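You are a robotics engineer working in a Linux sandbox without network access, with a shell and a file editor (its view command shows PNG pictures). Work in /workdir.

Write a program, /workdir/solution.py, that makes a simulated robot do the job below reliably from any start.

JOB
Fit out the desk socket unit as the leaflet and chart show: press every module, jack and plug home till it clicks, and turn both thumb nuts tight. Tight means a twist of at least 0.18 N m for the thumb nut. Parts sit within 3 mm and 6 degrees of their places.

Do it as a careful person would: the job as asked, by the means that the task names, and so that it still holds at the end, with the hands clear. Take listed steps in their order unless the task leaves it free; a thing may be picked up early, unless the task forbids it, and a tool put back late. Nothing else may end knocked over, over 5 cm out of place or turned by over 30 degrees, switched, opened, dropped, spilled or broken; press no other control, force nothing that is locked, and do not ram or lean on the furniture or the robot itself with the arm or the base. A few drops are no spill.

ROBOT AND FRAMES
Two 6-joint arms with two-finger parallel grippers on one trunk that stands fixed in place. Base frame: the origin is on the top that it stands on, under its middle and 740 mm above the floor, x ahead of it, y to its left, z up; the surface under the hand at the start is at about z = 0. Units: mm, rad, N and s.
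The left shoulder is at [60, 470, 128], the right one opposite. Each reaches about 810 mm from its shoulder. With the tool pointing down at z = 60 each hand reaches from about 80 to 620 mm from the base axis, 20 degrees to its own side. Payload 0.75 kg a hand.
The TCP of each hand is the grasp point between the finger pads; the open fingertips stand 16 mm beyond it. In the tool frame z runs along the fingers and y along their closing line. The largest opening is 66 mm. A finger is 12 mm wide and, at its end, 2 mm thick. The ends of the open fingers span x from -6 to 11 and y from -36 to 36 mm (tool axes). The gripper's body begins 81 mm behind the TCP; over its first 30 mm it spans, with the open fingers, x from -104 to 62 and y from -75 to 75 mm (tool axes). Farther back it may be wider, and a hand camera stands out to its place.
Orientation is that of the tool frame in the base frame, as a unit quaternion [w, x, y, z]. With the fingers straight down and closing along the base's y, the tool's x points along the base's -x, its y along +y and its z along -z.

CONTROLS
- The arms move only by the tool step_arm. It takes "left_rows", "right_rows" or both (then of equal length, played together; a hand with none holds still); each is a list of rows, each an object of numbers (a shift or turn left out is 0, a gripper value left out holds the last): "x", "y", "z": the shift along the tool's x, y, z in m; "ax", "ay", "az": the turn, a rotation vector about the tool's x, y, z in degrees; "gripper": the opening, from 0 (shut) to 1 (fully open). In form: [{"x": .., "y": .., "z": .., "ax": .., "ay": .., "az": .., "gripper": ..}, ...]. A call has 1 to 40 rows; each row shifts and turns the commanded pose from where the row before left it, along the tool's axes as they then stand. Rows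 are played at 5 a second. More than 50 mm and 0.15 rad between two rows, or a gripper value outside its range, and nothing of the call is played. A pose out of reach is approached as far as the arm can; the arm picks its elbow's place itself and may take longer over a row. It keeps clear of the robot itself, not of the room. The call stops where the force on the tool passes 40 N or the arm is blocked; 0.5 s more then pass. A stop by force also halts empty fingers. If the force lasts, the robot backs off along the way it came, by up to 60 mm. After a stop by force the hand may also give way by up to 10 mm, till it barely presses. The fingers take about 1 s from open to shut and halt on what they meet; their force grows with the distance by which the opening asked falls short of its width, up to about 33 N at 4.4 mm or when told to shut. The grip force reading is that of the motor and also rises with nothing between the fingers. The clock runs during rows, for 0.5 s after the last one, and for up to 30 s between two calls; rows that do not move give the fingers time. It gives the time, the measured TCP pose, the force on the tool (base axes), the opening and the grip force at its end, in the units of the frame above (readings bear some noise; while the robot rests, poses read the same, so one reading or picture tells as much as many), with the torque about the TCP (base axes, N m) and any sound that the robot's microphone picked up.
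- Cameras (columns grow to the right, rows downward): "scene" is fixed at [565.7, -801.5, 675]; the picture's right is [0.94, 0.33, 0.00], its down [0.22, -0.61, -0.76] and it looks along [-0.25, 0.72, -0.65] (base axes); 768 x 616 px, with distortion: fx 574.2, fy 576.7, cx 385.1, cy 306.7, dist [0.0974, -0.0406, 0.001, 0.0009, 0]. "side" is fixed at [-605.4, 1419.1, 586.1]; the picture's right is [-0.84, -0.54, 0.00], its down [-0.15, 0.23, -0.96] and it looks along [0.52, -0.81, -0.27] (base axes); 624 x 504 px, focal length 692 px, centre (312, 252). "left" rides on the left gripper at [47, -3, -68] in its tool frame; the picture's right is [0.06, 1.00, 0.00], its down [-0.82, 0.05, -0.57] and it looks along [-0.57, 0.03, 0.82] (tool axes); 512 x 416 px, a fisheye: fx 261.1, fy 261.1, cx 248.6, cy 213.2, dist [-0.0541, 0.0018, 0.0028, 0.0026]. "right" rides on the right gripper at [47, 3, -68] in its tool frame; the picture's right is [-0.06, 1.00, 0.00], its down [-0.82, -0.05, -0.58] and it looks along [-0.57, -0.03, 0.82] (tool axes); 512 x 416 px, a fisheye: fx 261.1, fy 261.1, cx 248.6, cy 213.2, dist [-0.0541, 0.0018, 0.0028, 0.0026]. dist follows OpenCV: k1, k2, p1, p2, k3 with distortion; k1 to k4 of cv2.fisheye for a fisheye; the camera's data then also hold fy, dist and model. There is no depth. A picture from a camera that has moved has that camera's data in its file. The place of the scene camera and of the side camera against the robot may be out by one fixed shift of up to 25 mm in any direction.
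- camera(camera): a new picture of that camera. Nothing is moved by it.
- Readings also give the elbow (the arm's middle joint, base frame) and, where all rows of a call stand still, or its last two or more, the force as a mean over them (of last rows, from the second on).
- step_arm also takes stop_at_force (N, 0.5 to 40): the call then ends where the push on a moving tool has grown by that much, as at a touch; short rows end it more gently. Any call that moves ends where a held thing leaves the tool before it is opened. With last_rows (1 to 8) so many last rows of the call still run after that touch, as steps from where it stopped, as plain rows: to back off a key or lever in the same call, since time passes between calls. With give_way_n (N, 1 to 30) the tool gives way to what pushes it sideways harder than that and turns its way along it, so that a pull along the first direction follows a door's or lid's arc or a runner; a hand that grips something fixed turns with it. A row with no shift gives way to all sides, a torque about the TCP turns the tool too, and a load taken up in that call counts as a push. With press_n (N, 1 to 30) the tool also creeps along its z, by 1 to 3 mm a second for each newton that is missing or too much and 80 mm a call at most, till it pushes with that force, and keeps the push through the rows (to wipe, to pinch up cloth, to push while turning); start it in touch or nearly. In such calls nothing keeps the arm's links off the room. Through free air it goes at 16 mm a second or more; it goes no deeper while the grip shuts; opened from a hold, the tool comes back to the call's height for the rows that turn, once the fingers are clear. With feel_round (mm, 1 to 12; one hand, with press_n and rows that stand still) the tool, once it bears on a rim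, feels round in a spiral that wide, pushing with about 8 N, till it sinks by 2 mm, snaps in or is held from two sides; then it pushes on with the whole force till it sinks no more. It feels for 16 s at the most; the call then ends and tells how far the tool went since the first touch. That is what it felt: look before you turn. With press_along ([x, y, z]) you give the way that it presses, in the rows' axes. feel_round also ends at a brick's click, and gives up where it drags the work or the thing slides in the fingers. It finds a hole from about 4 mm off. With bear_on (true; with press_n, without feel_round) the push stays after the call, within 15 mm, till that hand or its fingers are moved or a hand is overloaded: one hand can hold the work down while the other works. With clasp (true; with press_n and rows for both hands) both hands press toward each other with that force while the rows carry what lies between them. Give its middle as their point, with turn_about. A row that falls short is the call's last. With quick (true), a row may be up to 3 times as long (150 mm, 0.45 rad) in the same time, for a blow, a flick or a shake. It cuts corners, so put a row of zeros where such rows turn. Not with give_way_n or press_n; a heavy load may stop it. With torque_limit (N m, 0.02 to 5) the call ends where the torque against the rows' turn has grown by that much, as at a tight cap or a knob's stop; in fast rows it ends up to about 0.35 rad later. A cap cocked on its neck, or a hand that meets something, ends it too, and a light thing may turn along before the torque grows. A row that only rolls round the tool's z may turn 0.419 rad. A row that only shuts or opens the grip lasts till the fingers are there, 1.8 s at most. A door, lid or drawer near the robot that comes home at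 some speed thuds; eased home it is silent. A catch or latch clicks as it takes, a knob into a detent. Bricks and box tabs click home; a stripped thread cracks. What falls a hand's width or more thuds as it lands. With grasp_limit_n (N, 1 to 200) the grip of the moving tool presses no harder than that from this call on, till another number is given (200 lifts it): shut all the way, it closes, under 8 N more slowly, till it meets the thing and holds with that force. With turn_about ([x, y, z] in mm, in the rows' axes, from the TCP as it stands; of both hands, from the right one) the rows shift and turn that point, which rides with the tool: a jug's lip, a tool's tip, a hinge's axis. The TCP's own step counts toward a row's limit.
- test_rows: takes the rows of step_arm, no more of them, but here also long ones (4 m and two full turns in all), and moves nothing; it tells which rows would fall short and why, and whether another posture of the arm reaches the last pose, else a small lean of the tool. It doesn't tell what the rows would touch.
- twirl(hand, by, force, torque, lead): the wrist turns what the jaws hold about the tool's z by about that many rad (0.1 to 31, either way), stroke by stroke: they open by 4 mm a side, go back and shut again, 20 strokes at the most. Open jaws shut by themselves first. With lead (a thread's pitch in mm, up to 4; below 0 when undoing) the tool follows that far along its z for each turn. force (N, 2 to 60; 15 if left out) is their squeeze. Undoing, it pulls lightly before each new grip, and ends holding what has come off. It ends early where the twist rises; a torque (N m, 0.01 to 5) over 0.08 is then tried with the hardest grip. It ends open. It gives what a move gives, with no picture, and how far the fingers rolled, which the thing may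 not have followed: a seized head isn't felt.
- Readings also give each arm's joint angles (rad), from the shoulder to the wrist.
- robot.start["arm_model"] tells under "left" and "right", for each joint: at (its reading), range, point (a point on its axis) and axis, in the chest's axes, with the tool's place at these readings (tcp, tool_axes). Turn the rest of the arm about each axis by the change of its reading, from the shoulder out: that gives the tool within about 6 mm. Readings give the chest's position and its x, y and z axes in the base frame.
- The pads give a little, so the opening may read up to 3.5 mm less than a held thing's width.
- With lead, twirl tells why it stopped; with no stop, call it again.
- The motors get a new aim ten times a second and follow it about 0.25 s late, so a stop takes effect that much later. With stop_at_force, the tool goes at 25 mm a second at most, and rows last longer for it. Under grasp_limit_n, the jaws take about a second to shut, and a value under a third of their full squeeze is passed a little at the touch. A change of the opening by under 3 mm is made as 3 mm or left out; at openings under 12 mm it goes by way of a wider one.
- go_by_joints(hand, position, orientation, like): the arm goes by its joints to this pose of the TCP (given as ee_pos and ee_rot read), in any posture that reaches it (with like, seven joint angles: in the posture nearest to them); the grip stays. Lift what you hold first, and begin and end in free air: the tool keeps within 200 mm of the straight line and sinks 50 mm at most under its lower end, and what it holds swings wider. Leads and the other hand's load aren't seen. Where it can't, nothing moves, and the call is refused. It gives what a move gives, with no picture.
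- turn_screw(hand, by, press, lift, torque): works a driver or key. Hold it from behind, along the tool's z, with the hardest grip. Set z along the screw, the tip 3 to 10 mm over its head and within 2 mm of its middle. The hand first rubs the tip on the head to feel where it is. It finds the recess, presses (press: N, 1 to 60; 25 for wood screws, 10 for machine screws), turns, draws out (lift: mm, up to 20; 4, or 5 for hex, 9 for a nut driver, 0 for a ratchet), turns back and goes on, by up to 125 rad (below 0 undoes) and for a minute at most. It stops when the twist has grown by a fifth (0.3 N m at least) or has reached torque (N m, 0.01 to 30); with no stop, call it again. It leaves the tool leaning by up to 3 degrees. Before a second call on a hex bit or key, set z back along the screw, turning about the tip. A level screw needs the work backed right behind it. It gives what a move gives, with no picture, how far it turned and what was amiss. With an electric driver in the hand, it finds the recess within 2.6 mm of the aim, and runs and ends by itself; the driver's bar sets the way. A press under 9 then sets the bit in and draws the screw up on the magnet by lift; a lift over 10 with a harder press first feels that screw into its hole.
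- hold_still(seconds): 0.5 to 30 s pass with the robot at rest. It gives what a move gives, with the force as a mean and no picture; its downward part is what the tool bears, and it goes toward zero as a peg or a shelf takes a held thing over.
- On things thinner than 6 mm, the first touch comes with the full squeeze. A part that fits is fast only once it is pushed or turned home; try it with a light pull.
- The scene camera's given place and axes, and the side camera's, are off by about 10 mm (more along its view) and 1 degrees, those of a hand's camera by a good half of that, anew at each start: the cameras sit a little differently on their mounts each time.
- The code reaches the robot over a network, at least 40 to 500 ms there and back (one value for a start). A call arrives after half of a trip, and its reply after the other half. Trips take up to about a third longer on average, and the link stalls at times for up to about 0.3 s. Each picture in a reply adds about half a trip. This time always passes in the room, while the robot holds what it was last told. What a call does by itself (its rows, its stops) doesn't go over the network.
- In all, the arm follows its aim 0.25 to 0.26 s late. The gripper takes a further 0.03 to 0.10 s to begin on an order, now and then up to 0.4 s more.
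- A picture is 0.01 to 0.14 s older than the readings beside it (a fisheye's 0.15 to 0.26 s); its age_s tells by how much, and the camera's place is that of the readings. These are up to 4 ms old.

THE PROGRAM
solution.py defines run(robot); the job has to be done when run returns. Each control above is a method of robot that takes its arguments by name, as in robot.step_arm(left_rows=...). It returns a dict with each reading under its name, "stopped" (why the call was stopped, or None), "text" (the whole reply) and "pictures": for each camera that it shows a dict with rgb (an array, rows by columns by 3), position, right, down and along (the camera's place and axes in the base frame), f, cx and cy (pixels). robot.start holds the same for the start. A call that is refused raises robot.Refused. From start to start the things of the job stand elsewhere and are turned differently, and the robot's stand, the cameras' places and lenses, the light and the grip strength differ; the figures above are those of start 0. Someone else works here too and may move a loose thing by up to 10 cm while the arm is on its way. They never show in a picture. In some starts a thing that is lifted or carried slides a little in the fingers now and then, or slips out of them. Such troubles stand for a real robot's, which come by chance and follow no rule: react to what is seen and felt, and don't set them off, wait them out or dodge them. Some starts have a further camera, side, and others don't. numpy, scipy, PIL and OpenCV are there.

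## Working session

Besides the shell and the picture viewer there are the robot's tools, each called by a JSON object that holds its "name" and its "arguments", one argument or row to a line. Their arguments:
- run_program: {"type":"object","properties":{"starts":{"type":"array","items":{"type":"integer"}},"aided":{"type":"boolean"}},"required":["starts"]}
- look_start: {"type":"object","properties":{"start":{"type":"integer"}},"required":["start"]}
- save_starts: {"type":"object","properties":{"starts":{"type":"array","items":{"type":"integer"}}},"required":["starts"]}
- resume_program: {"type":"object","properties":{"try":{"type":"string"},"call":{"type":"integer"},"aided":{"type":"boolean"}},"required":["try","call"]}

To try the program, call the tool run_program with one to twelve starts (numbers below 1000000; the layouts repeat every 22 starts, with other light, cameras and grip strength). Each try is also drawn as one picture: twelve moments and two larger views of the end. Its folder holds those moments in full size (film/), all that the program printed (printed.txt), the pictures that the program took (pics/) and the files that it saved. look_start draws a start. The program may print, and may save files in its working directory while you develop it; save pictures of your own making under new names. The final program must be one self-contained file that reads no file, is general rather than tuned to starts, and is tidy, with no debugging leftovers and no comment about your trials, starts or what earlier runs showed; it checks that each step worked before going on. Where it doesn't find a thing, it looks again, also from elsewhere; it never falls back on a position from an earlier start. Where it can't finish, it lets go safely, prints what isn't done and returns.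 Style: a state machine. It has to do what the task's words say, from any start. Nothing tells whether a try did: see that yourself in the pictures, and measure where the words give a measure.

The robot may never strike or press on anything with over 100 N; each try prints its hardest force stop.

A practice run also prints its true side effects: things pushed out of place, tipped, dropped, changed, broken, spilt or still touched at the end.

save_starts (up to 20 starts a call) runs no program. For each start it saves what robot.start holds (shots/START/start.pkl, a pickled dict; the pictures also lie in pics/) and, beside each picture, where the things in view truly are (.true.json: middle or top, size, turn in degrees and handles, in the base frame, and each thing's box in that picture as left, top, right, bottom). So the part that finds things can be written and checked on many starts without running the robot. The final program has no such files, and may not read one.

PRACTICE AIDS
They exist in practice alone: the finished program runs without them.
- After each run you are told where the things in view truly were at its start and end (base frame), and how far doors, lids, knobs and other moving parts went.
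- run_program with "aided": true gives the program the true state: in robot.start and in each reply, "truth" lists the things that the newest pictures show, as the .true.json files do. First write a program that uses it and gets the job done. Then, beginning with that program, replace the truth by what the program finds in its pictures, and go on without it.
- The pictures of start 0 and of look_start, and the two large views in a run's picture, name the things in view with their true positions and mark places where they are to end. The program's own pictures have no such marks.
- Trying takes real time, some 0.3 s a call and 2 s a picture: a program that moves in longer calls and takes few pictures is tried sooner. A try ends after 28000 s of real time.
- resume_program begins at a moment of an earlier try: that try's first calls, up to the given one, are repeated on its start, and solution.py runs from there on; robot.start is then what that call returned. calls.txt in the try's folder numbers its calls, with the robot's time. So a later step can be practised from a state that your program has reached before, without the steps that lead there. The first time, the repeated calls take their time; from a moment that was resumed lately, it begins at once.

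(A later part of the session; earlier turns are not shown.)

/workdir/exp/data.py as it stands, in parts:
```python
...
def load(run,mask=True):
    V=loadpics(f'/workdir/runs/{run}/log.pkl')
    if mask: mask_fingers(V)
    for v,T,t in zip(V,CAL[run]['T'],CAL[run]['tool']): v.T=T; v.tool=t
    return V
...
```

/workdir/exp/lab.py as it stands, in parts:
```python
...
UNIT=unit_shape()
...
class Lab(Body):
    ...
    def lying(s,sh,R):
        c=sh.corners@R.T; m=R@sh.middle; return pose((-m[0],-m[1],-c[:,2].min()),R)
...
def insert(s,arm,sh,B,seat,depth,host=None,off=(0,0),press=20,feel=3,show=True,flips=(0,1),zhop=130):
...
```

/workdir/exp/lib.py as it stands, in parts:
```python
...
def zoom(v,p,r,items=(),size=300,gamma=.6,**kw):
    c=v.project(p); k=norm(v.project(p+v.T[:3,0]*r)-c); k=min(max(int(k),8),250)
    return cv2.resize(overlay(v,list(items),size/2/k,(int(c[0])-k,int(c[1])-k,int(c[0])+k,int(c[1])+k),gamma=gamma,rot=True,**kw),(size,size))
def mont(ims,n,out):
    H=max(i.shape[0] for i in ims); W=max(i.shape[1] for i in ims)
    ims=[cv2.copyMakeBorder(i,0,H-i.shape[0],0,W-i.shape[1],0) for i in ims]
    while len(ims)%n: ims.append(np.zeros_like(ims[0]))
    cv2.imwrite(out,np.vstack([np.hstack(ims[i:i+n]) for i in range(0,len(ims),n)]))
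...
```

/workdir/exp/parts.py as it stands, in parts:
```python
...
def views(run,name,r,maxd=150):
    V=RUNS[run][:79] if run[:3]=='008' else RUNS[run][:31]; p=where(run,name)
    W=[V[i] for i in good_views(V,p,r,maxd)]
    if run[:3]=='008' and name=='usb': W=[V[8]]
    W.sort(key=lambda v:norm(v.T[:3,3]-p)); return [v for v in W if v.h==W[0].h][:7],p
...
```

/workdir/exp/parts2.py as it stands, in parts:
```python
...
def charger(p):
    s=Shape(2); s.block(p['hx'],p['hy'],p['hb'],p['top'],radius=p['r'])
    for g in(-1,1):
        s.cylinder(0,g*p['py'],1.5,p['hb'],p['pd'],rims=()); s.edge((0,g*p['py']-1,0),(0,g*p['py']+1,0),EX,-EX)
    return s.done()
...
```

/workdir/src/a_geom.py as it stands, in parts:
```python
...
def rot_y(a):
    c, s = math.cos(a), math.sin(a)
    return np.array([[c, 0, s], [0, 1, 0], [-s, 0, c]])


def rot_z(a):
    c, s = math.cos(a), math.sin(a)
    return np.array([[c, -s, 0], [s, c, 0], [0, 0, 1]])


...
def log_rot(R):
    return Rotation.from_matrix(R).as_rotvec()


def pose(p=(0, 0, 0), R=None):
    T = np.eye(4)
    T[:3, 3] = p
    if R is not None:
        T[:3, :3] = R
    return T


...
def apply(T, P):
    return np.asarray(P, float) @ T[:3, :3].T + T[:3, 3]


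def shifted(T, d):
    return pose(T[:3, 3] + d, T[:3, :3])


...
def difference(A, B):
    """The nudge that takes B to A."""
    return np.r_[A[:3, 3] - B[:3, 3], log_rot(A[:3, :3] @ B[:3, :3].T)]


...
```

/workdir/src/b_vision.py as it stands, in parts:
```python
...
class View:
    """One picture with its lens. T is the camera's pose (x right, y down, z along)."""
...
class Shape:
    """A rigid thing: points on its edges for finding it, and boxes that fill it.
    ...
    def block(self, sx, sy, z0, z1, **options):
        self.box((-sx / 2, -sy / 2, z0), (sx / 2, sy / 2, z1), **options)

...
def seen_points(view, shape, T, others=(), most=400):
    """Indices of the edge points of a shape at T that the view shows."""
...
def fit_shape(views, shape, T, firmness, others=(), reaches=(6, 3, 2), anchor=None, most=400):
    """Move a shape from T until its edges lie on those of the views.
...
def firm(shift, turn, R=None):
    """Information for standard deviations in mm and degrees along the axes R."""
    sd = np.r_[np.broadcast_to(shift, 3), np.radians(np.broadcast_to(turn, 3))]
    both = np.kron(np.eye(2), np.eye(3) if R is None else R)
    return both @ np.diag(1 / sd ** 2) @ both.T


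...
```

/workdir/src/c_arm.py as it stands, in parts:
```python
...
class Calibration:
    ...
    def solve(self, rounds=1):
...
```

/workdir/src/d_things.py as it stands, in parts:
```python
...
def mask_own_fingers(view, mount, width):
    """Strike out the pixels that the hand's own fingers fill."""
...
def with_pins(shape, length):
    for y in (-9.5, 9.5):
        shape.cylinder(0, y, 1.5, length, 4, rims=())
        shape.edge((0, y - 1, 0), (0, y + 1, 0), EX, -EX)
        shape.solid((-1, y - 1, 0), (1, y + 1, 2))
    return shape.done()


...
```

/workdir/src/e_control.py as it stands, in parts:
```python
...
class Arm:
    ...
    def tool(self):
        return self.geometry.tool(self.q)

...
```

{"name": "resume_program", "arguments": {
  "try": "014_start0",
  "call": 191,
  "aided": true
}}

```text
start 0: the program crashed; ended at 676 s after 52 calls; force stops 1, the hardest at 43 N; side effects: sk guard is still touched; picture: runs/015_start0/film.png
truly, at the start (base frame, mm): top frame middle [445.0, -15.0, 17.0], turned -90.0 degrees; switch module middle [444.0, -270.0, 24.0], turned -92.0 degrees; socket module middle [434.0, 233.0, 21.0], turned 162.0 degrees; socket module middle [464.0, -457.0, 21.0], turned 51.0 degrees; charging module middle [73.0, 151.0, 21.0], turned -139.0 degrees; jack carrier middle [453.0, -371.0, 21.0], turned -135.0 degrees; jack carrier middle [415.0, 333.0, 21.0], turned 125.0 degrees; blank module middle [104.0, 253.0, 21.0], turned -152.0 degrees; network jack middle [339.0, 371.0, 9.0], turned 66.0 degrees; video jack middle [292.0, 197.0, 9.0], turned 101.0 degrees; network jack middle [198.0, 174.0, 9.0], turned 64.0 degrees; audio jack middle [142.0, -95.0, 9.0], turned -145.0 degrees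; memory stick middle [235.0, 5.0, 40.0], turned -90.0 degrees; receiver dongle middle [283.0, -248.0, 4.0], turned 116.0 degrees; video dongle middle [235.0, -95.0, 50.0], turned -90.0 degrees; phone charger middle [322.0, -352.0, 12.0], turned 32.0 degrees
truly, at the end (base frame, mm): top frame middle [445.0, -15.0, 17.0], turned -90.0 degrees; switch module middle [444.0, -270.0, 24.0], turned -92.0 degrees; socket module middle [345.0, 81.0, 29.0], turned 90.0 degrees; socket module middle [344.0, -158.0, 48.0], turned 90.0 degrees; charging module middle [345.0, -15.0, 29.0], turned -90.0 degrees; jack carrier middle [345.0, -63.0, 29.0], turned -90.0 degrees; jack carrier middle [345.0, 129.0, 29.0], turned 89.0 degrees; blank module middle [104.0, 253.0, 21.0], turned -152.0 degrees; network jack middle [339.0, 371.0, 9.0], turned 66.0 degrees; video jack middle [357.0, -63.0, 47.0], turned 90.0 degrees; network jack middle [198.0, 174.0, 9.0], turned 64.0 degrees; audio jack middle [142.0, -95.0, 9.0], turned -145.0 degrees; memory stick middle [356.0, -15.0, 66.0], turned 88.0 degrees; receiver dongle middle [334.0, -15.0, 57.0], turned 90.0 degrees; video dongle middle [357.0, -64.0, 87.0], turned 90.0 degrees; phone charger middle [345.0, 80.0, 63.0], turned -90.0 degrees
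Traceback (most recent call last):
  File "solution.py", line 23, in run
    B,S,u=insert(s,R,sh,B,H@pose((0,0,24)),18,host=(hs,H),press=28,zhop=170)
          ~~~~~~^^^^^^^^^^^^^^^^^^^^^^^^^^^^^^^^^^^^^^^^^^^^^^^^^^^^^^^^^^^^
  File "/workdir/exp/lab.py", line 87, in insert
    over=shifted(S,EZ*(depth+2)+(*off,0))@inv(B); s.follow({arm:arm.line(arm.tool,over,3)}); s.p('over',(arm.tool@B)[:3,3]-S[:3,3],arm.force)
                                                  ~~~~~~~~^^^^^^^^^^^^^^^^^^^^^^^^^^^^^^^^^
  File "/workdir/src/e_control.py", line 137, in follow
    raise Trouble(f"a move was cut short: {self.stopped or 'out of reach'}")
lib.Trouble: a move was cut short: stopped in row 5 (right hand): the force on the tool passed its limit at 43 N (the readings are from after the stop); the commanded pose is now the measured one
```

{"name": "resume_program", "arguments": {
  "try": "013_start0",
  "call": 119,
  "aided": true
}}

```text
start 0: the program ran to its end; ended at 402 s after 25 calls; force stops 0; side effects: sk frame is still touched; picture: runs/016_start0/film.png
truly, at the start (base frame, mm): top frame middle [445.0, -15.0, 17.0], turned -90.0 degrees; switch module middle [444.0, -270.0, 24.0], turned -92.0 degrees; socket module middle [434.0, 233.0, 21.0], turned 162.0 degrees; socket module middle [464.0, -457.0, 21.0], turned 51.0 degrees; charging module middle [73.0, 151.0, 21.0], turned -139.0 degrees; jack carrier middle [453.0, -371.0, 21.0], turned -135.0 degrees; jack carrier middle [415.0, 333.0, 21.0], turned 125.0 degrees; blank module middle [104.0, 253.0, 21.0], turned -152.0 degrees; network jack middle [339.0, 371.0, 9.0], turned 66.0 degrees; video jack middle [292.0, 197.0, 9.0], turned 101.0 degrees; network jack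 middle [198.0, 174.0, 9.0], turned 64.0 degrees; audio jack middle [142.0, -95.0, 9.0], turned -145.0 degrees; memory stick middle [235.0, 5.0, 40.0], turned -90.0 degrees; receiver dongle middle [283.0, -248.0, 4.0], turned 116.0 degrees; video dongle middle [235.0, -95.0, 50.0], turned -90.0 degrees; phone charger middle [322.0, -352.0, 12.0], turned 32.0 degrees
truly, at the end (base frame, mm): top frame middle [350.0, -7.0, 81.0], turned -92.0 degrees; switch module middle [444.0, -270.0, 24.0], turned -92.0 degrees; socket module middle [345.0, 81.0, 29.0], turned 90.0 degrees; socket module middle [330.0, -159.0, 62.0], turned 92.0 degrees; charging module middle [73.0, 151.0, 21.0], turned -139.0 degrees; jack carrier middle [345.0, -63.0, 29.0], turned -90.0 degrees; jack carrier middle [345.0, 129.0, 29.0], turned 89.0 degrees; blank module middle [104.0, 253.0, 21.0], turned -152.0 degrees; network jack middle [339.0, 371.0, 9.0], turned 66.0 degrees; video jack middle [357.0, -63.0, 47.0], turned 90.0 degrees; network jack middle [198.0, 174.0, 9.0], turned 64.0 degrees; audio jack middle [142.0, -95.0, 9.0], turned -145.0 degrees; memory stick middle [235.0, 5.0, 40.0], turned -90.0 degrees; receiver dongle middle [283.0, -248.0, 4.0], turned 116.0 degrees; video dongle middle [235.0, -95.0, 50.0], turned -90.0 degrees; phone charger middle [322.0, -352.0, 12.0], turned 32.0 degrees
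```

```bash
cd /workdir && cut -c1-170 runs/015_start0/log.txt; echo; cut -c1-200 runs/016_start0/log.txt; python -c "
import cv2,numpy as np
i=np.vstack([cv2.imread('runs/015_start0/mont.png'),cv2.imread('runs/016_start0/mont.png')]); cv2.imwrite('v/a.png',cv2.resize(i,None,fx=.85,fy=.85,interpolation=cv2.INTER_AREA))"
```

```text
193 548 tip [-0.44  0.82  2.06] [0.2 0.4 0. ]
194 550 pressed 5 2.6 s [ 1.51 -1.62 -3.35] [-0.7  0.5  8. ]
195 553 pressed 12 2.6 s [ 1.54 -1.71 -3.39] [-0.7  1.9 13.1]
196 556 pressed 20 2.8 s [ 2.11 -2.07 -3.45] [-3.5  5.9 21.2]
197 558 pressed 30 2.6 s [ 2.67 -2.52 -3.42] [-6.2 10.  30. ]
198 560 up [ 1.95 -4.12 19.75]
201 567 found 0.64 [ 272.45 -251.78    4.23]
203 571 refit 0.61 [ 272.71 -251.29    4.43]
204 574 down err [-0.65  0.34 -1.07 -0.2   0.29  0.27] tip [ 284.57 -244.82    2.56] [-1.7 -1.6  3.1]
205 576 grip 14.8 33.0
207 578 in hand 0.47 [-0.77  1.3   0.55] [-0.24 -0.46 -0.36] 14.8
207 578 saved picked
207 578 meet 0.5069957535226803 (np.float64(4.282007659192489), np.float64(46.100244239563835)) [300.   0. 210.]
209 589 TEST every row is in reach
212 592 seen by taker 0.56 [-0.4   0.9   0.45] [ 0.14 -0.4  -0.2 ]
213 595 at [-0.65 -0.13 -1.48  0.05  0.52  0.03] [-1.5  0.9  0.5] [-0.3 -0.5 -0.6]
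214 597 grip 14.8 33.0
214 597 forces [ 0.7  0.  -0.1] [ 0.  -0.8 -0.8]
215 599 grip 25.9 0.1
217 601 in hand 0.47 [ 0.3  -0.32 -0.86] [-0.32  0.74 -0.31] 14.8
218 607 saved handed
218 607 seat x [1.   0.01 0.  ] margin 0.2769163123032796
220 613 hover 0.44 0.50 [ 0.67 -0.32  0.44]
221 616 over [ 1.68  0.09 12.37] [ 0.4 -1.8 -0.3]
222 627   TEXT the left tool went since the first touch: [-2.0, 0.7, -9.7] | heard: snap | stopped in row 3 (left hand): it sank and bears again, or is held from two side
222 627 felt 11.1 s [ 0.87 -0.59  2.49] [-0.7  0.9  3.7] 14.8
223 629 grip 25.6 0.0
224 631 up [336.52  -8.69 113.85] [ 4.1 -5.9  1.3]
225 631 after 0.81 [-0.96 -0.49  3.92] [-0.79  0.66 -0.29]
226 636 saved receiver
228 642 tip [ 1.52  0.93 10.35] [-3.4 -4.2 13.7]
229 645 pressed 5 2.7 s [ 1.53  1.02 10.45] [-1.9 -1.3 10.2]
230 648 pressed 20 2.8 s [ 1.59  1.18 10.27] [-5.3 -6.3 20.8]
231 650 up [ 0.96  0.65 41.92]
233 653 plug 0.8112300940967173 [158.44 -12.94  -0.22] [0.04 1.   0.  ]
233 653 margin 0.19033048247136874
235 657 refit 0.80 [ 0.09 -0.34 -0.  ]
236 660 down err [-0.66 -0.54 -0.16 -0.11  0.27  0.14] tip [157.95 -13.84  24.65] [ 0.  -0.5  0.2]
237 663 grip 4.7 33.1
238 665 pull [ 1.3  1.8 -0.4]
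240 667 in hand 0.87 [-0.12  0.24 -0.02] [ 0.2  -0.09  0.21] 4.7
240 667 B [[ -0.01   0.86   0.51 -10.76]
 [  1.     0.     0.     0.71]
 [  0.     0.51  -0.86  35.96]
 [  0.     0.     0.     1.  ]]
240 667 seat x [1.   0.01 0.  ] margin 0.5216238242681281
242 673 hover 0.62 0.25 [-0.29  0.31  0.05]
243 676   TEXT stopped in row 5 (right hand): the force on the tool passed its limit at 43 N (the readings are from after the stop); the commanded pose is now the measure

121 329 tip [ 3.5  -2.21 10.53] [ 0.4 -1.3 12.3]
122 332 pressed 5 2.6 s [ 3.5  -2.11 10.63] [-0.2 -2.2  6.1]
123 335 pressed 20 2.7 s [ 3.64 -1.88 10.48] [-3.8 -6.9 21.8]
124 336 up [ 2.14  1.7  41.39]
126 341 frame 0.65 [ 0.54  1.9  -1.92] [-0.01  0.02  0.06]
129 352 frame 0.67 [-0.17 -1.43 -0.76] [ 0.02  0.02 -0.2 ]
130 357 both [100.05  -0.42  11.73]
130 357 saved seen
130 357 0.3531587904951403
133 365 down [-0.76  0.75  1.32 -0.09 -0.19 -0.01] [-1.9 -2.3 -0.4]
134 368 grip 57.2 33.0
135 370 force [ 0.8  0.9 -2.6] [ 0.04 -0.05  0.  ]
136 370 in hand 0.53 [ 0.11 -0.79 -0.13] [3.44 0.47 1.03] 57.2
138 374 in hand 0.29 [-0.51  0.01  0.84] [-1.85 -1.66 -0.46] 57.2
139 377 over [ 1.38  3.65 38.21] [ 1.54 -0.7  -0.33]
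139 377 saved over
142 400   TEXT the right tool went since the first touch: [2.4, 2.3, -1.4] STOP None
142 400 felt 18.6 [ 3.57  6.09 36.9 ] [ 1.99 -0.7  -2.09] [-0.9 -1.7 11.8]
144 400 saved felt
```

View /workdir/v/a.png

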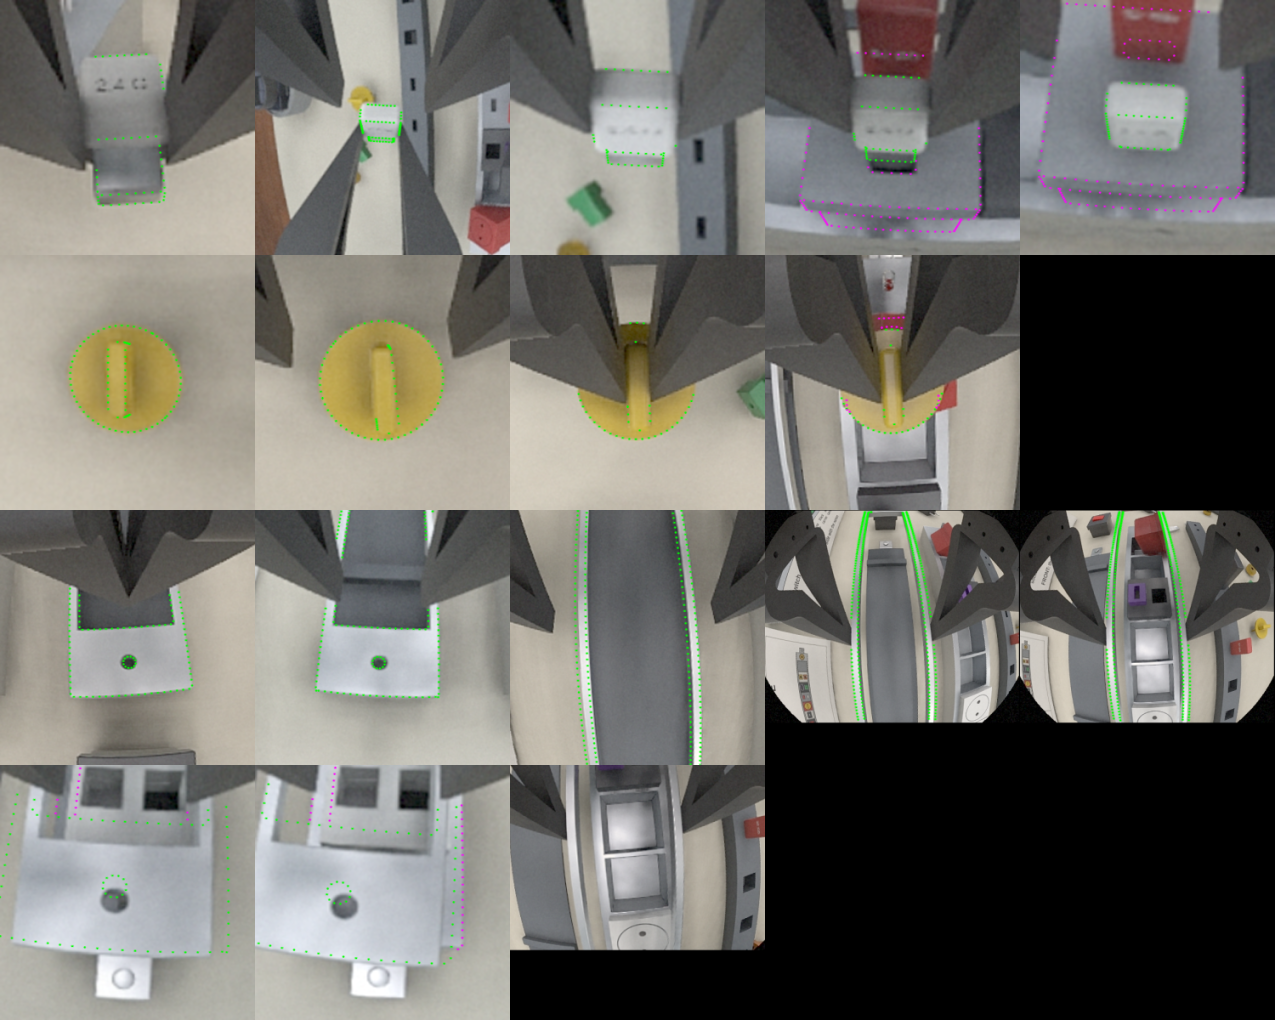

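```bash
cd /workdir && cat >> exp/lib.py <<'E'
def load_views(path):
    out=[]
    for tag,png,d in pickle.load(open(path,'rb')):
        v=View.__new__(View); v.__dict__.update(d); v.rgb=cv2.imdecode(png,1); v.tag=tag
        v.tone=cv2.GaussianBlur(np.log(v.rgb.astype(np.float32)+24),(0,0),0.6); v.free=np.zeros(v.rgb.shape[:2],np.uint8); v.free[3:-3,3:-3]=1
        y,x=np.ogrid[:v.height,:v.width]; v.free[np.hypot(x-v.centre[0],y-v.centre[1])>262]=0
        if hasattr(v,'tool'): mask_own_fingers(v,inv(v.tool)@v.T,v.opening)
        out.append(v)
    return out
E
python - <<'E'
import sys; sys.path.insert(0,'exp')
from lab import *
V=load_views('runs/014_start0/views.pkl'); print(len(V))
W=load_views('runs/015_start0/views.pkl')
a,b=V[-7],V[-6]
def ch(p,t,r=3,sx=22.8,sy=35.8):
    s=Shape(2); s.block(sx,sy,p,t,radius=r); return with_pins(s,p)
d=pickle.load(open('runs/014_start0/charger.pkl','rb')); U=d['cal'].unit
best=None
for p in (17,18.5,20,22,24):
  for t in (59,61,63):
    sh=ch(p,t); B=Lab.lying(None,sh,rot_y(rad(90)))
    f=max((fit_shape([a,b],sh,pose((324+dx,-348+dy,0),rot_z(rad(-58+da)))@B,firm((5,5,.5),(1,1,10)),reaches=(9,6,3,2)) for dx in(-3,0,3) for dy in (-3,0,3) for da in (0,)),key=lambda f:f.score)
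    print(p,t,'%.2f'%f.score,apply(f.T,(0,0,31.5)))
    if best is None or f.score>best[0].score: best=f,sh
f,sh=best
ims=[zoom(v,apply(f.T,sh.middle),45,it,size=400) for v in (a,b) for it in ([],[(sh,f.T)])]
mont(ims,4,'v/a.png')
E
```

```text
19
17 59 0.46 [ 327.87 -351.21   11.81]
17 61 0.42 [ 328.24 -349.31   11.08]
17 63 0.43 [ 327.09 -347.46   11.15]
18.5 59 0.39 [ 327.97 -351.14   11.77]
18.5 61 0.44 [ 326.88 -349.74   11.52]
18.5 63 0.41 [ 327.32 -347.85   10.95]
20 59 0.37 [ 326.29 -348.48   12.93]
20 61 0.39 [ 326.68 -349.22   12.06]
20 63 0.44 [ 325.72 -347.83   11.65]
22 59 0.39 [ 329.2  -350.7    11.34]
22 61 0.38 [ 328.09 -349.09   11.23]
22 63 0.38 [ 327.24 -347.77   10.92]
24 59 0.35 [ 328.12 -349.04   11.41]
24 61 0.39 [ 328.11 -349.     11.36]
24 63 0.38 [ 326.98 -347.35   11.3 ]
```

View /workdir/v/a.png

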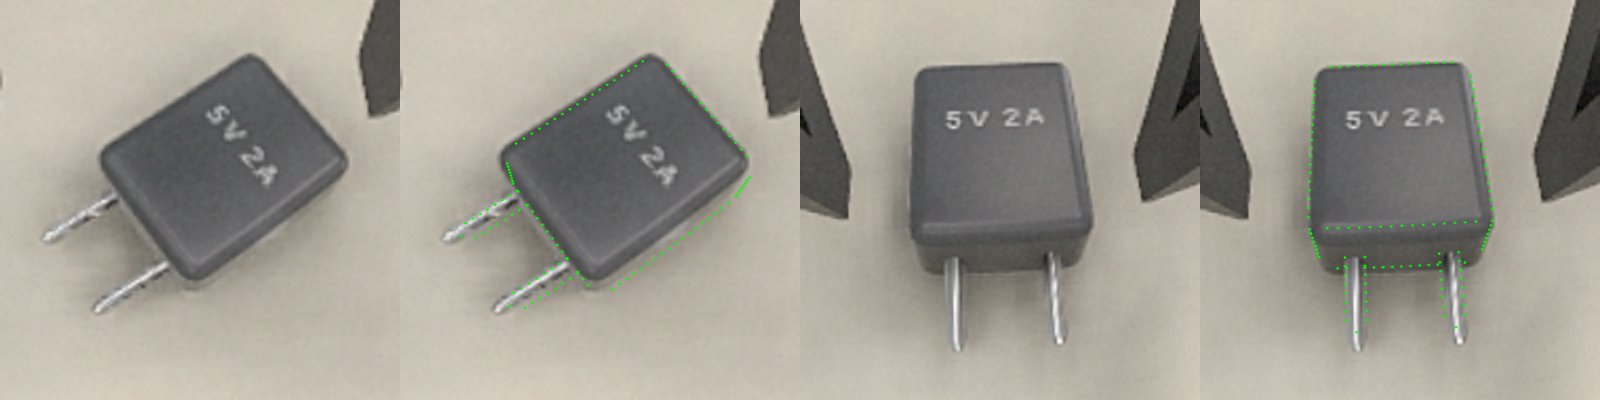

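```bash
cd /workdir && cat > /tmp/t.py <<'E'
import sys; sys.path.insert(0,'/workdir/exp')
from lab import *
d=pickle.load(open('runs/014_start0/charger.pkl','rb')); cal=d['cal']; U=cal.unit
G={h:d['arms'][h]['geometry'] for h in HANDS}; cal.geometries=G
V=[]
for r in (12,13,14,15,16):
    for i,v in enumerate(load_views(f'runs/0{r}_start0/views.pkl')): v.name=f'{r}.{i}'; V.append(v)
def put(v): v.tool=G[v.hand].tool(v.q); v.T=v.tool@G[v.hand].mount
def report(V):
    out=[]
    for v in V:
        put(v); idx=seen_points(v,UNIT,U)
        if len(idx)<100: continue
        f=max((fit_shape([v],UNIT,shifted(U,dd),firm(4,1.5),reaches=(7,5,3,2)) for dd in [(0,0,0),(2,0,0),(-2,0,0),(0,2,0),(0,-2,0)]),key=lambda f:f.score)
        tip=apply(v.tool,(0,0,40)); e=apply(f.T@inv(U),tip)-tip
        out.append((v,f,e))
    return out
R=report(V)
for v,f,e in R:
    if f.score>.5: print(v.name,v.hand[0],v.q,'%.2f'%f.score,e,np.degrees(difference(f.T,U)[3:]))
pickle.dump([(v.name,f.T,f.score,f.information) for v,f,e in R],open('/tmp/fits.pkl','wb'))
E
python /tmp/t.py | cut -c1-130
```

```text
12.0 l [0.99 0.3  1.36 0.   1.48 1.  ] 0.68 [ 0.37  0.22 -0.07] [-0.14  0.21 -0.  ]
12.1 l [ 0.91  0.29  1.44  0.05  1.39 -0.48] 0.70 [ 0.39 -0.71 -0.4 ] [ 0.11  0.28 -0.07]
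12.2 l [0.86 0.31 1.41 0.23 1.37 1.69] 0.77 [-0.21  0.81 -0.2 ] [-0.35  0.08 -0.03]
12.3 l [ 1.19  0.27  1.56 -0.12  1.1   0.74] 0.65 [-0.08  0.26 -0.18] [-0.05 -0.26 -0.03]
12.4 l [0.69 0.41 1.34 0.28 1.51 1.01] 0.81 [ 0.74  0.48 -0.91] [-0.39  0.55 -0.02]
12.5 l [ 0.82 -0.19  1.91  0.35  1.2  -1.  ] 0.67 [-0.07 -0.71  0.54] [ 0.27 -0.04  0.07]
12.6 r [0.96 0.21 1.49 0.   1.44 0.96] 0.62 [ 0.62 -0.6  -0.41] [0.27 0.22 0.07]
12.7 r [ 0.85  0.22  1.55 -0.01  1.39 -0.48] 0.72 [0.33 0.51 0.02] [-0.16  0.26 -0.04]
12.8 r [0.8  0.24 1.53 0.18 1.36 1.71] 0.69 [-0.67 -0.41  0.01] [ 0.14 -0.02 -0.04]
12.9 r [ 1.15  0.19  1.69 -0.18  1.1   0.77] 0.69 [ 0.15 -0.32  0.13] [0.12 0.05 0.07]
12.10 r [0.63 0.35 1.45 0.21 1.52 1.02] 0.76 [ 0.63 -0.51 -0.96] [ 0.39  0.35 -0.  ]
12.11 r [ 0.74 -0.25  1.98  0.3   1.26 -1.  ] 0.66 [0.51 0.87 0.26] [-0.18  0.13  0.01]
12.15 r [ 0.95  0.57  1.19 -0.01  1.42 -0.54] 0.61 [-0.34  1.21 -1.26] [-0.34  0.31 -0.05]
12.16 r [ 0.95  0.53  1.25 -0.01  1.36 -0.54] 0.67 [-0.23  0.99 -0.94] [-0.33  0.27 -0.01]
12.20 r [ 0.83  0.31  1.6  -0.01  1.27 -0.67] 0.53 [ 0.19  1.04 -0.11] [-0.26  0.3  -0.04]
12.21 r [ 0.83  0.32  1.53 -0.    1.32 -0.65] 0.63 [ 0.24  0.88 -0.69] [-0.2   0.36 -0.07]
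12.24 l [0.54 0.33 1.5  0.06 1.3  0.24] 0.71 [-0.53 -0.01  1.14] [-0.28 -0.98  0.03]
12.26 l [ 0.93  0.49  1.32  0.06  1.32 -0.64] 0.57 [ 0.08 -1.29 -0.18] [ 0.17  0.17 -0.1 ]
12.29 l [ 0.36  0.13  1.78  0.05  1.22 -0.59] 0.78 [-1.51 -0.75 -0.05] [-0.13 -0.39  0.21]
12.31 l [ 0.87  0.36  1.52  0.05  1.25 -0.7 ] 0.52 [-0.25 -1.58 -0.17] [ 0.2   0.22 -0.12]
13.0 l [0.85 0.1  1.93 0.05 1.1  0.86] 0.62 [0.15 0.57 0.78] [-0.06  0.05  0.02]
13.1 l [ 1.01  0.1   2.12 -0.24  0.84  1.4 ] 0.61 [-0.22  0.97  0.66] [-0.13  0.3   0.09]
13.2 l [ 1.    0.03  2.03 -0.21  0.99  1.33] 0.56 [-0.13  1.21  0.  ] [-0.41  0.27 -0.04]
13.3 r [0.62 0.4  1.41 1.18 1.49 2.11] 0.68 [-1.43  0.18  0.93] [-0.51 -0.34  0.17]
13.4 r [0.66 0.41 1.42 1.19 1.44 2.12] 0.64 [-0.13 -1.63 -0.12] [-0.24  0.19  0.02]
14.1 l [ 1.2  -0.21  2.27  0.66  0.94  1.61] 0.87 [ 0.95  3.55 -1.13] [-0.83 -0.01 -0.3 ]
14.3 l [0.88 0.4  1.6  0.55 0.72 2.16] 0.52 [-1.02  0.9  -0.43] [-0.33  0.08 -0.  ]
14.4 l [1.19 0.52 1.26 0.06 1.34 1.2 ] 0.59 [0.24 0.2  1.38] [-0.51  0.63 -0.1 ]
14.5 l [1.19 0.5  1.19 0.05 1.42 1.21] 0.68 [ 0.45  0.29 -0.27] [-0.06  0.02 -0.01]
14.8 r [ 1.11  0.25  1.64 -0.01  1.27  1.19] 0.62 [ 0.1  -1.1   0.08] [0.29 0.05 0.03]
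14.9 r [ 1.12  0.22  1.56 -0.02  1.39  1.2 ] 0.67 [ 0.45 -0.73  0.03] [0.28 0.06 0.03]
14.11 r [ 0.93  0.49  1.14  0.01  1.49 -2.14] 0.51 [-1.32  0.93 -0.96] [-0.3  -0.38 -0.06]
14.15 l [0.69 0.44 1.03 0.85 1.6  2.39] 0.52 [-0.36 -0.67  0.14] [-0.2  -0.23  0.1 ]
14.16 l [0.73 0.42 1.09 0.85 1.52 2.39] 0.59 [-0.33 -0.05 -0.43] [-0.24 -0.18  0.14]
15.0 r [ 0.77 -0.01  2.08 -0.01  1.1   0.85] 0.70 [ 0.33 -2.94  2.03] [ 0.25 -0.39 -0.  ]
15.1 r [ 0.81 -0.02  2.26 -0.08  0.79  0.48] 0.52 [ 0.92 -1.29  1.05] [ 0.09 -0.51  0.25]
15.2 r [ 0.81 -0.1   2.19 -0.08  0.93  0.47] 0.71 [ 0.41 -0.67  1.28] [ 0.3  -0.1   0.09]
15.3 l [0.72 0.43 1.09 0.85 1.54 2.37] 0.55 [-0.66 -0.6  -0.51] [-0.15 -0.29  0.13]
15.4 l [0.76 0.43 1.13 0.85 1.48 2.36] 0.64 [-0.34 -0.03 -0.53] [-0.23 -0.21  0.13]
15.7 r [1.19 0.35 1.41 0.16 1.46 1.24] 0.73 [ 0.34 -0.54  0.19] [ 0.04  0.16 -0.03]
15.9 r [1.13 0.56 1.24 0.47 1.6  1.14] 0.69 [ 0.48 -0.59 -0.88] [-0.04  0.34 -0.07]
15.10 r [0.62 0.09 1.96 0.59 0.87 1.91] 0.59 [-0.8   0.24  0.19] [-0.39  0.03  0.24]
16.0 r [ 0.63  0.49  1.33 -0.01  1.34 -0.85] 0.62 [0.52 2.44 0.8 ] [-0.75 -0.07  0.8 ]
16.1 l [ 0.67  0.53  1.26  0.05  1.34 -0.89] 0.57 [-0.75 -1.26 -1.43] [0.19 0.19 0.04]
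16.2 r [0.77 0.75 1.02 0.23 1.17 2.34] 0.65 [-1.64  0.01 -2.1 ] [-0.12 -0.25 -0.07]
16.3 r [0.78 0.76 0.87 0.22 1.32 2.39] 0.65 [-1.73  0.14 -2.72] [-0.12 -0.05 -0.01]
16.7 r [0.94 0.47 1.39 0.2  0.98 2.52] 0.52 [-1.35 -0.07 -1.28] [-0.18 -0.07  0.01]
```

```bash
cd /workdir && cat >> /tmp/t.py <<'E'
def summ(R,tag):
    for h in HANDS:
        e=np.array([np.r_[e,np.degrees(difference(f.T,U)[3:])] for v,f,e in R if f.score>.5 and v.hand==h]); print(tag,h,len(e),np.sqrt((e**2).mean(0)),np.abs(e).max(0))
print('----'); summ(R,'with finger prior')
M={h:cal.mounts[h][0] for h in HANDS}; cal.mounts={}; cal.unit_free=True; cal.solve(3); U=cal.unit
R=report(V); summ(R,'no prior')
for h in HANDS: X=G[h].mount@inv(M[h]); print(h,X[:3,3],np.degrees(log_rot(X[:3,:3])))
cal.sightings={h:[] for h in HANDS}
for v,f,e in R:
    if f.score>.55: cal.add(v,f)
cal.solve(3); U=cal.unit
R=report(V); summ(R,'all')
for h in HANDS: X=G[h].mount@inv(M[h]); print(h,X[:3,3],np.degrees(log_rot(X[:3,:3]))); print(G[h].errors/ERROR_SD)
for v,f,e in R:
    if f.score>.5 and norm(e)>.9: print(v.name,v.hand[0],v.q,'%.2f'%f.score,e,np.degrees(difference(f.T,U)[3:]))
pickle.dump((cal,M),open('/tmp/cal2.pkl','wb'))
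E
python /tmp/t.py | sed -n '/----/,$p' | cut -c1-200
```

```text
----
with finger prior left 22 [0.57 1.08 0.67 0.3  0.34 0.11] [1.51 3.55 1.43 0.83 0.98 0.3 ]
with finger prior right 25 [0.79 1.08 1.05 0.29 0.25 0.18] [1.73 2.94 2.72 0.75 0.51 0.8 ]
no prior left 22 [0.72 0.72 0.52 0.15 0.34 0.1 ] [2.27 1.69 1.51 0.41 1.16 0.31]
no prior right 25 [0.41 0.92 0.74 0.23 0.22 0.2 ] [1.08 2.66 1.74 0.64 0.7  0.83]
left [ 1.43 -0.91  0.29] [ 0.14 -0.4  -0.08]
right [1.2  1.67 1.33] [-0.02 -0.22 -0.26]
all left 22 [0.48 0.62 0.63 0.17 0.33 0.11] [1.38 2.15 1.82 0.48 1.05 0.39]
all right 25 [0.33 0.81 0.61 0.17 0.23 0.18] [1.08 2.39 1.68 0.51 0.71 0.8 ]
left [ 1.39 -1.06 -0.05] [ 0.13 -0.35 -0.08]
[ 0.28  0.18  0.29 -1.43  0.46 -0.01  0.   -0.15  0.04 -0.08 -0.04 -0.73  0.44  0.26 -0.    0.24  0.34  0.02  0.    0.04 -0.28  0.38 -0.62 -0.14 -0.64 -0.06 -0.41 -0.16  0.28  0.02]
right [1.03 1.65 0.97] [ 0.09 -0.16 -0.28]
[ 0.3   0.1   0.1   0.32 -0.72 -2.14  0.   -0.07  0.06  0.55  0.13 -0.26  0.1   0.23 -0.07  0.02  0.19  0.05 -0.   -0.04 -0.18 -0.01 -0.81  0.15 -1.39  0.05 -0.93  0.88  0.5  -0.5 ]
12.4 l [0.69 0.41 1.34 0.28 1.51 1.01] 0.81 [ 0.5   0.08 -0.81] [-0.19  0.48 -0.02]
12.11 r [ 0.74 -0.25  1.98  0.3   1.26 -1.  ] 0.66 [ 0.32  1.06 -1.1 ] [-0.04 -0.06 -0.07]
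12.24 l [0.54 0.33 1.5  0.06 1.3  0.24] 0.71 [-0.76  0.16  0.77] [-0.29 -1.05  0.06]
12.29 l [ 0.36  0.13  1.78  0.05  1.22 -0.59] 0.78 [-1.38 -0.14 -0.47] [-0.25 -0.34  0.18]
13.3 r [0.62 0.4  1.41 1.18 1.49 2.11] 0.68 [-0.09 -2.39  0.69] [ 0.19 -0.14 -0.04]
13.4 r [0.66 0.41 1.42 1.19 1.44 2.12] 0.64 [ 1.08 -0.99  1.04] [0.01 0.15 0.07]
14.1 l [ 1.2  -0.21  2.27  0.66  0.94  1.61] 0.87 [ 0.74  2.15 -0.71] [-0.48 -0.03 -0.39]
14.4 l [1.19 0.52 1.26 0.06 1.34 1.2 ] 0.59 [-0.35 -0.14  1.51] [-0.37  0.39 -0.07]
14.15 l [0.69 0.44 1.03 0.85 1.6  2.39] 0.52 [ 0.27 -1.08  0.45] [ 0.08 -0.01 -0.11]
15.0 r [ 0.77 -0.01  2.08 -0.01  1.1   0.85] 0.70 [-0.17 -2.25  1.17] [-0.   -0.43 -0.06]
15.3 l [0.72 0.43 1.09 0.85 1.54 2.37] 0.55 [-0.09 -1.05 -0.15] [ 0.13 -0.08 -0.07]
15.10 r [0.62 0.09 1.96 0.59 0.87 1.91] 0.59 [0.55 0.96 0.21] [-0.49  0.18  0.27]
16.0 r [ 0.63  0.49  1.33 -0.01  1.34 -0.85] 0.62 [0.19 1.1  1.68] [-0.51 -0.42  0.8 ]
16.1 l [ 0.67  0.53  1.26  0.05  1.34 -0.89] 0.58 [-0.89 -0.1  -1.82] [0.02 0.34 0.06]
```

```bash
cd /workdir && cat > /tmp/t2.py <<'E'
import sys; sys.path.insert(0,'/workdir/exp')
from lab import *
from scipy.optimize import minimize
cal,M=pickle.load(open('/tmp/cal2.pkl','rb')); G=cal.geometries; U=cal.unit
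V=load_views('runs/014_start0/views.pkl')
for v in V: v.tool=G[v.hand].tool(v.q); v.T=v.tool@G[v.hand].mount
a,b=V[12],V[13]; print(a.q,b.q)
def ch(p,t,r=3,sx=22.8,sy=35.8):
    s=Shape(2); s.block(sx,sy,p,t,radius=r); return with_pins(s,p)
res={}
for p in (18,19.5,21,22.5):
  for t in (59,61,63):
    sh=ch(p,t); B=Lab.lying(None,sh,rot_y(rad(90))); o=[]
    for v in (a,b):
        f=max((fit_shape([v],sh,pose((326+dx,-348+dy,0),rot_z(rad(-58)))@B,firm((5,5,2),(1,1,10)),reaches=(9,6,3,2)) for dx in(-3,0,3) for dy in (-3,0,3)),key=lambda f:f.score); o.append(f)
    print(p,t,*['%.2f %s'%(f.score,apply(f.T,(0,0,31.5))) for f in o]); res[p,t]=sh,o
sh,o=max(res.values(),key=lambda r:r[1][0].score+r[1][1].score)
ims=[zoom(v,apply(f.T,sh.middle),45,[(sh,f.T)],size=400) for v,f in zip((a,b),o)]
ims+=[zoom(V[i],apply(V[i].tool,(0,0,z)),40,[],size=400) for i,z in ((14,14),(18,50))]
mont(ims,4,'v/a.png')
E
python /tmp/t2.py
```

```text
[ 0.42 -0.09  2.17 -0.    1.09  0.5 ] [ 0.49 -0.02  2.25 -0.11  0.93  1.63]
18 59 0.50 [ 328.73 -349.55    8.89] 0.53 [ 327.46 -349.36   10.71]
18 61 0.57 [ 329.01 -349.59    8.34] 0.61 [ 327.45 -349.35   10.67]
18 63 0.53 [ 327.89 -347.93    8.38] 0.48 [ 327.52 -349.54    9.38]
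19.5 59 0.51 [ 326.35 -351.64   12.25] 0.54 [ 326.65 -348.1    10.29]
19.5 61 0.54 [ 325.14 -349.89   12.48] 0.62 [ 326.64 -348.07   10.51]
19.5 63 0.54 [ 329.01 -348.15    6.48] 0.66 [ 326.65 -348.09   10.37]
21 59 0.51 [ 328.11 -349.15   10.13] 0.51 [ 325.83 -346.85   10.3 ]
21 61 0.53 [ 326.83 -347.36   10.56] 0.52 [ 325.83 -346.83   10.3 ]
21 63 0.55 [ 326.93 -347.38   10.36] 0.59 [ 325.81 -346.87   10.18]
22.5 59 0.48 [ 326.   -351.47   12.93] 0.49 [ 328.51 -350.95   10.9 ]
22.5 61 0.47 [ 324.31 -349.46   14.12] 0.48 [ 325.01 -345.65   10.22]
22.5 63 0.56 [ 327.64 -347.77    8.9 ] 0.47 [ 326.24 -347.33   11.14]
```

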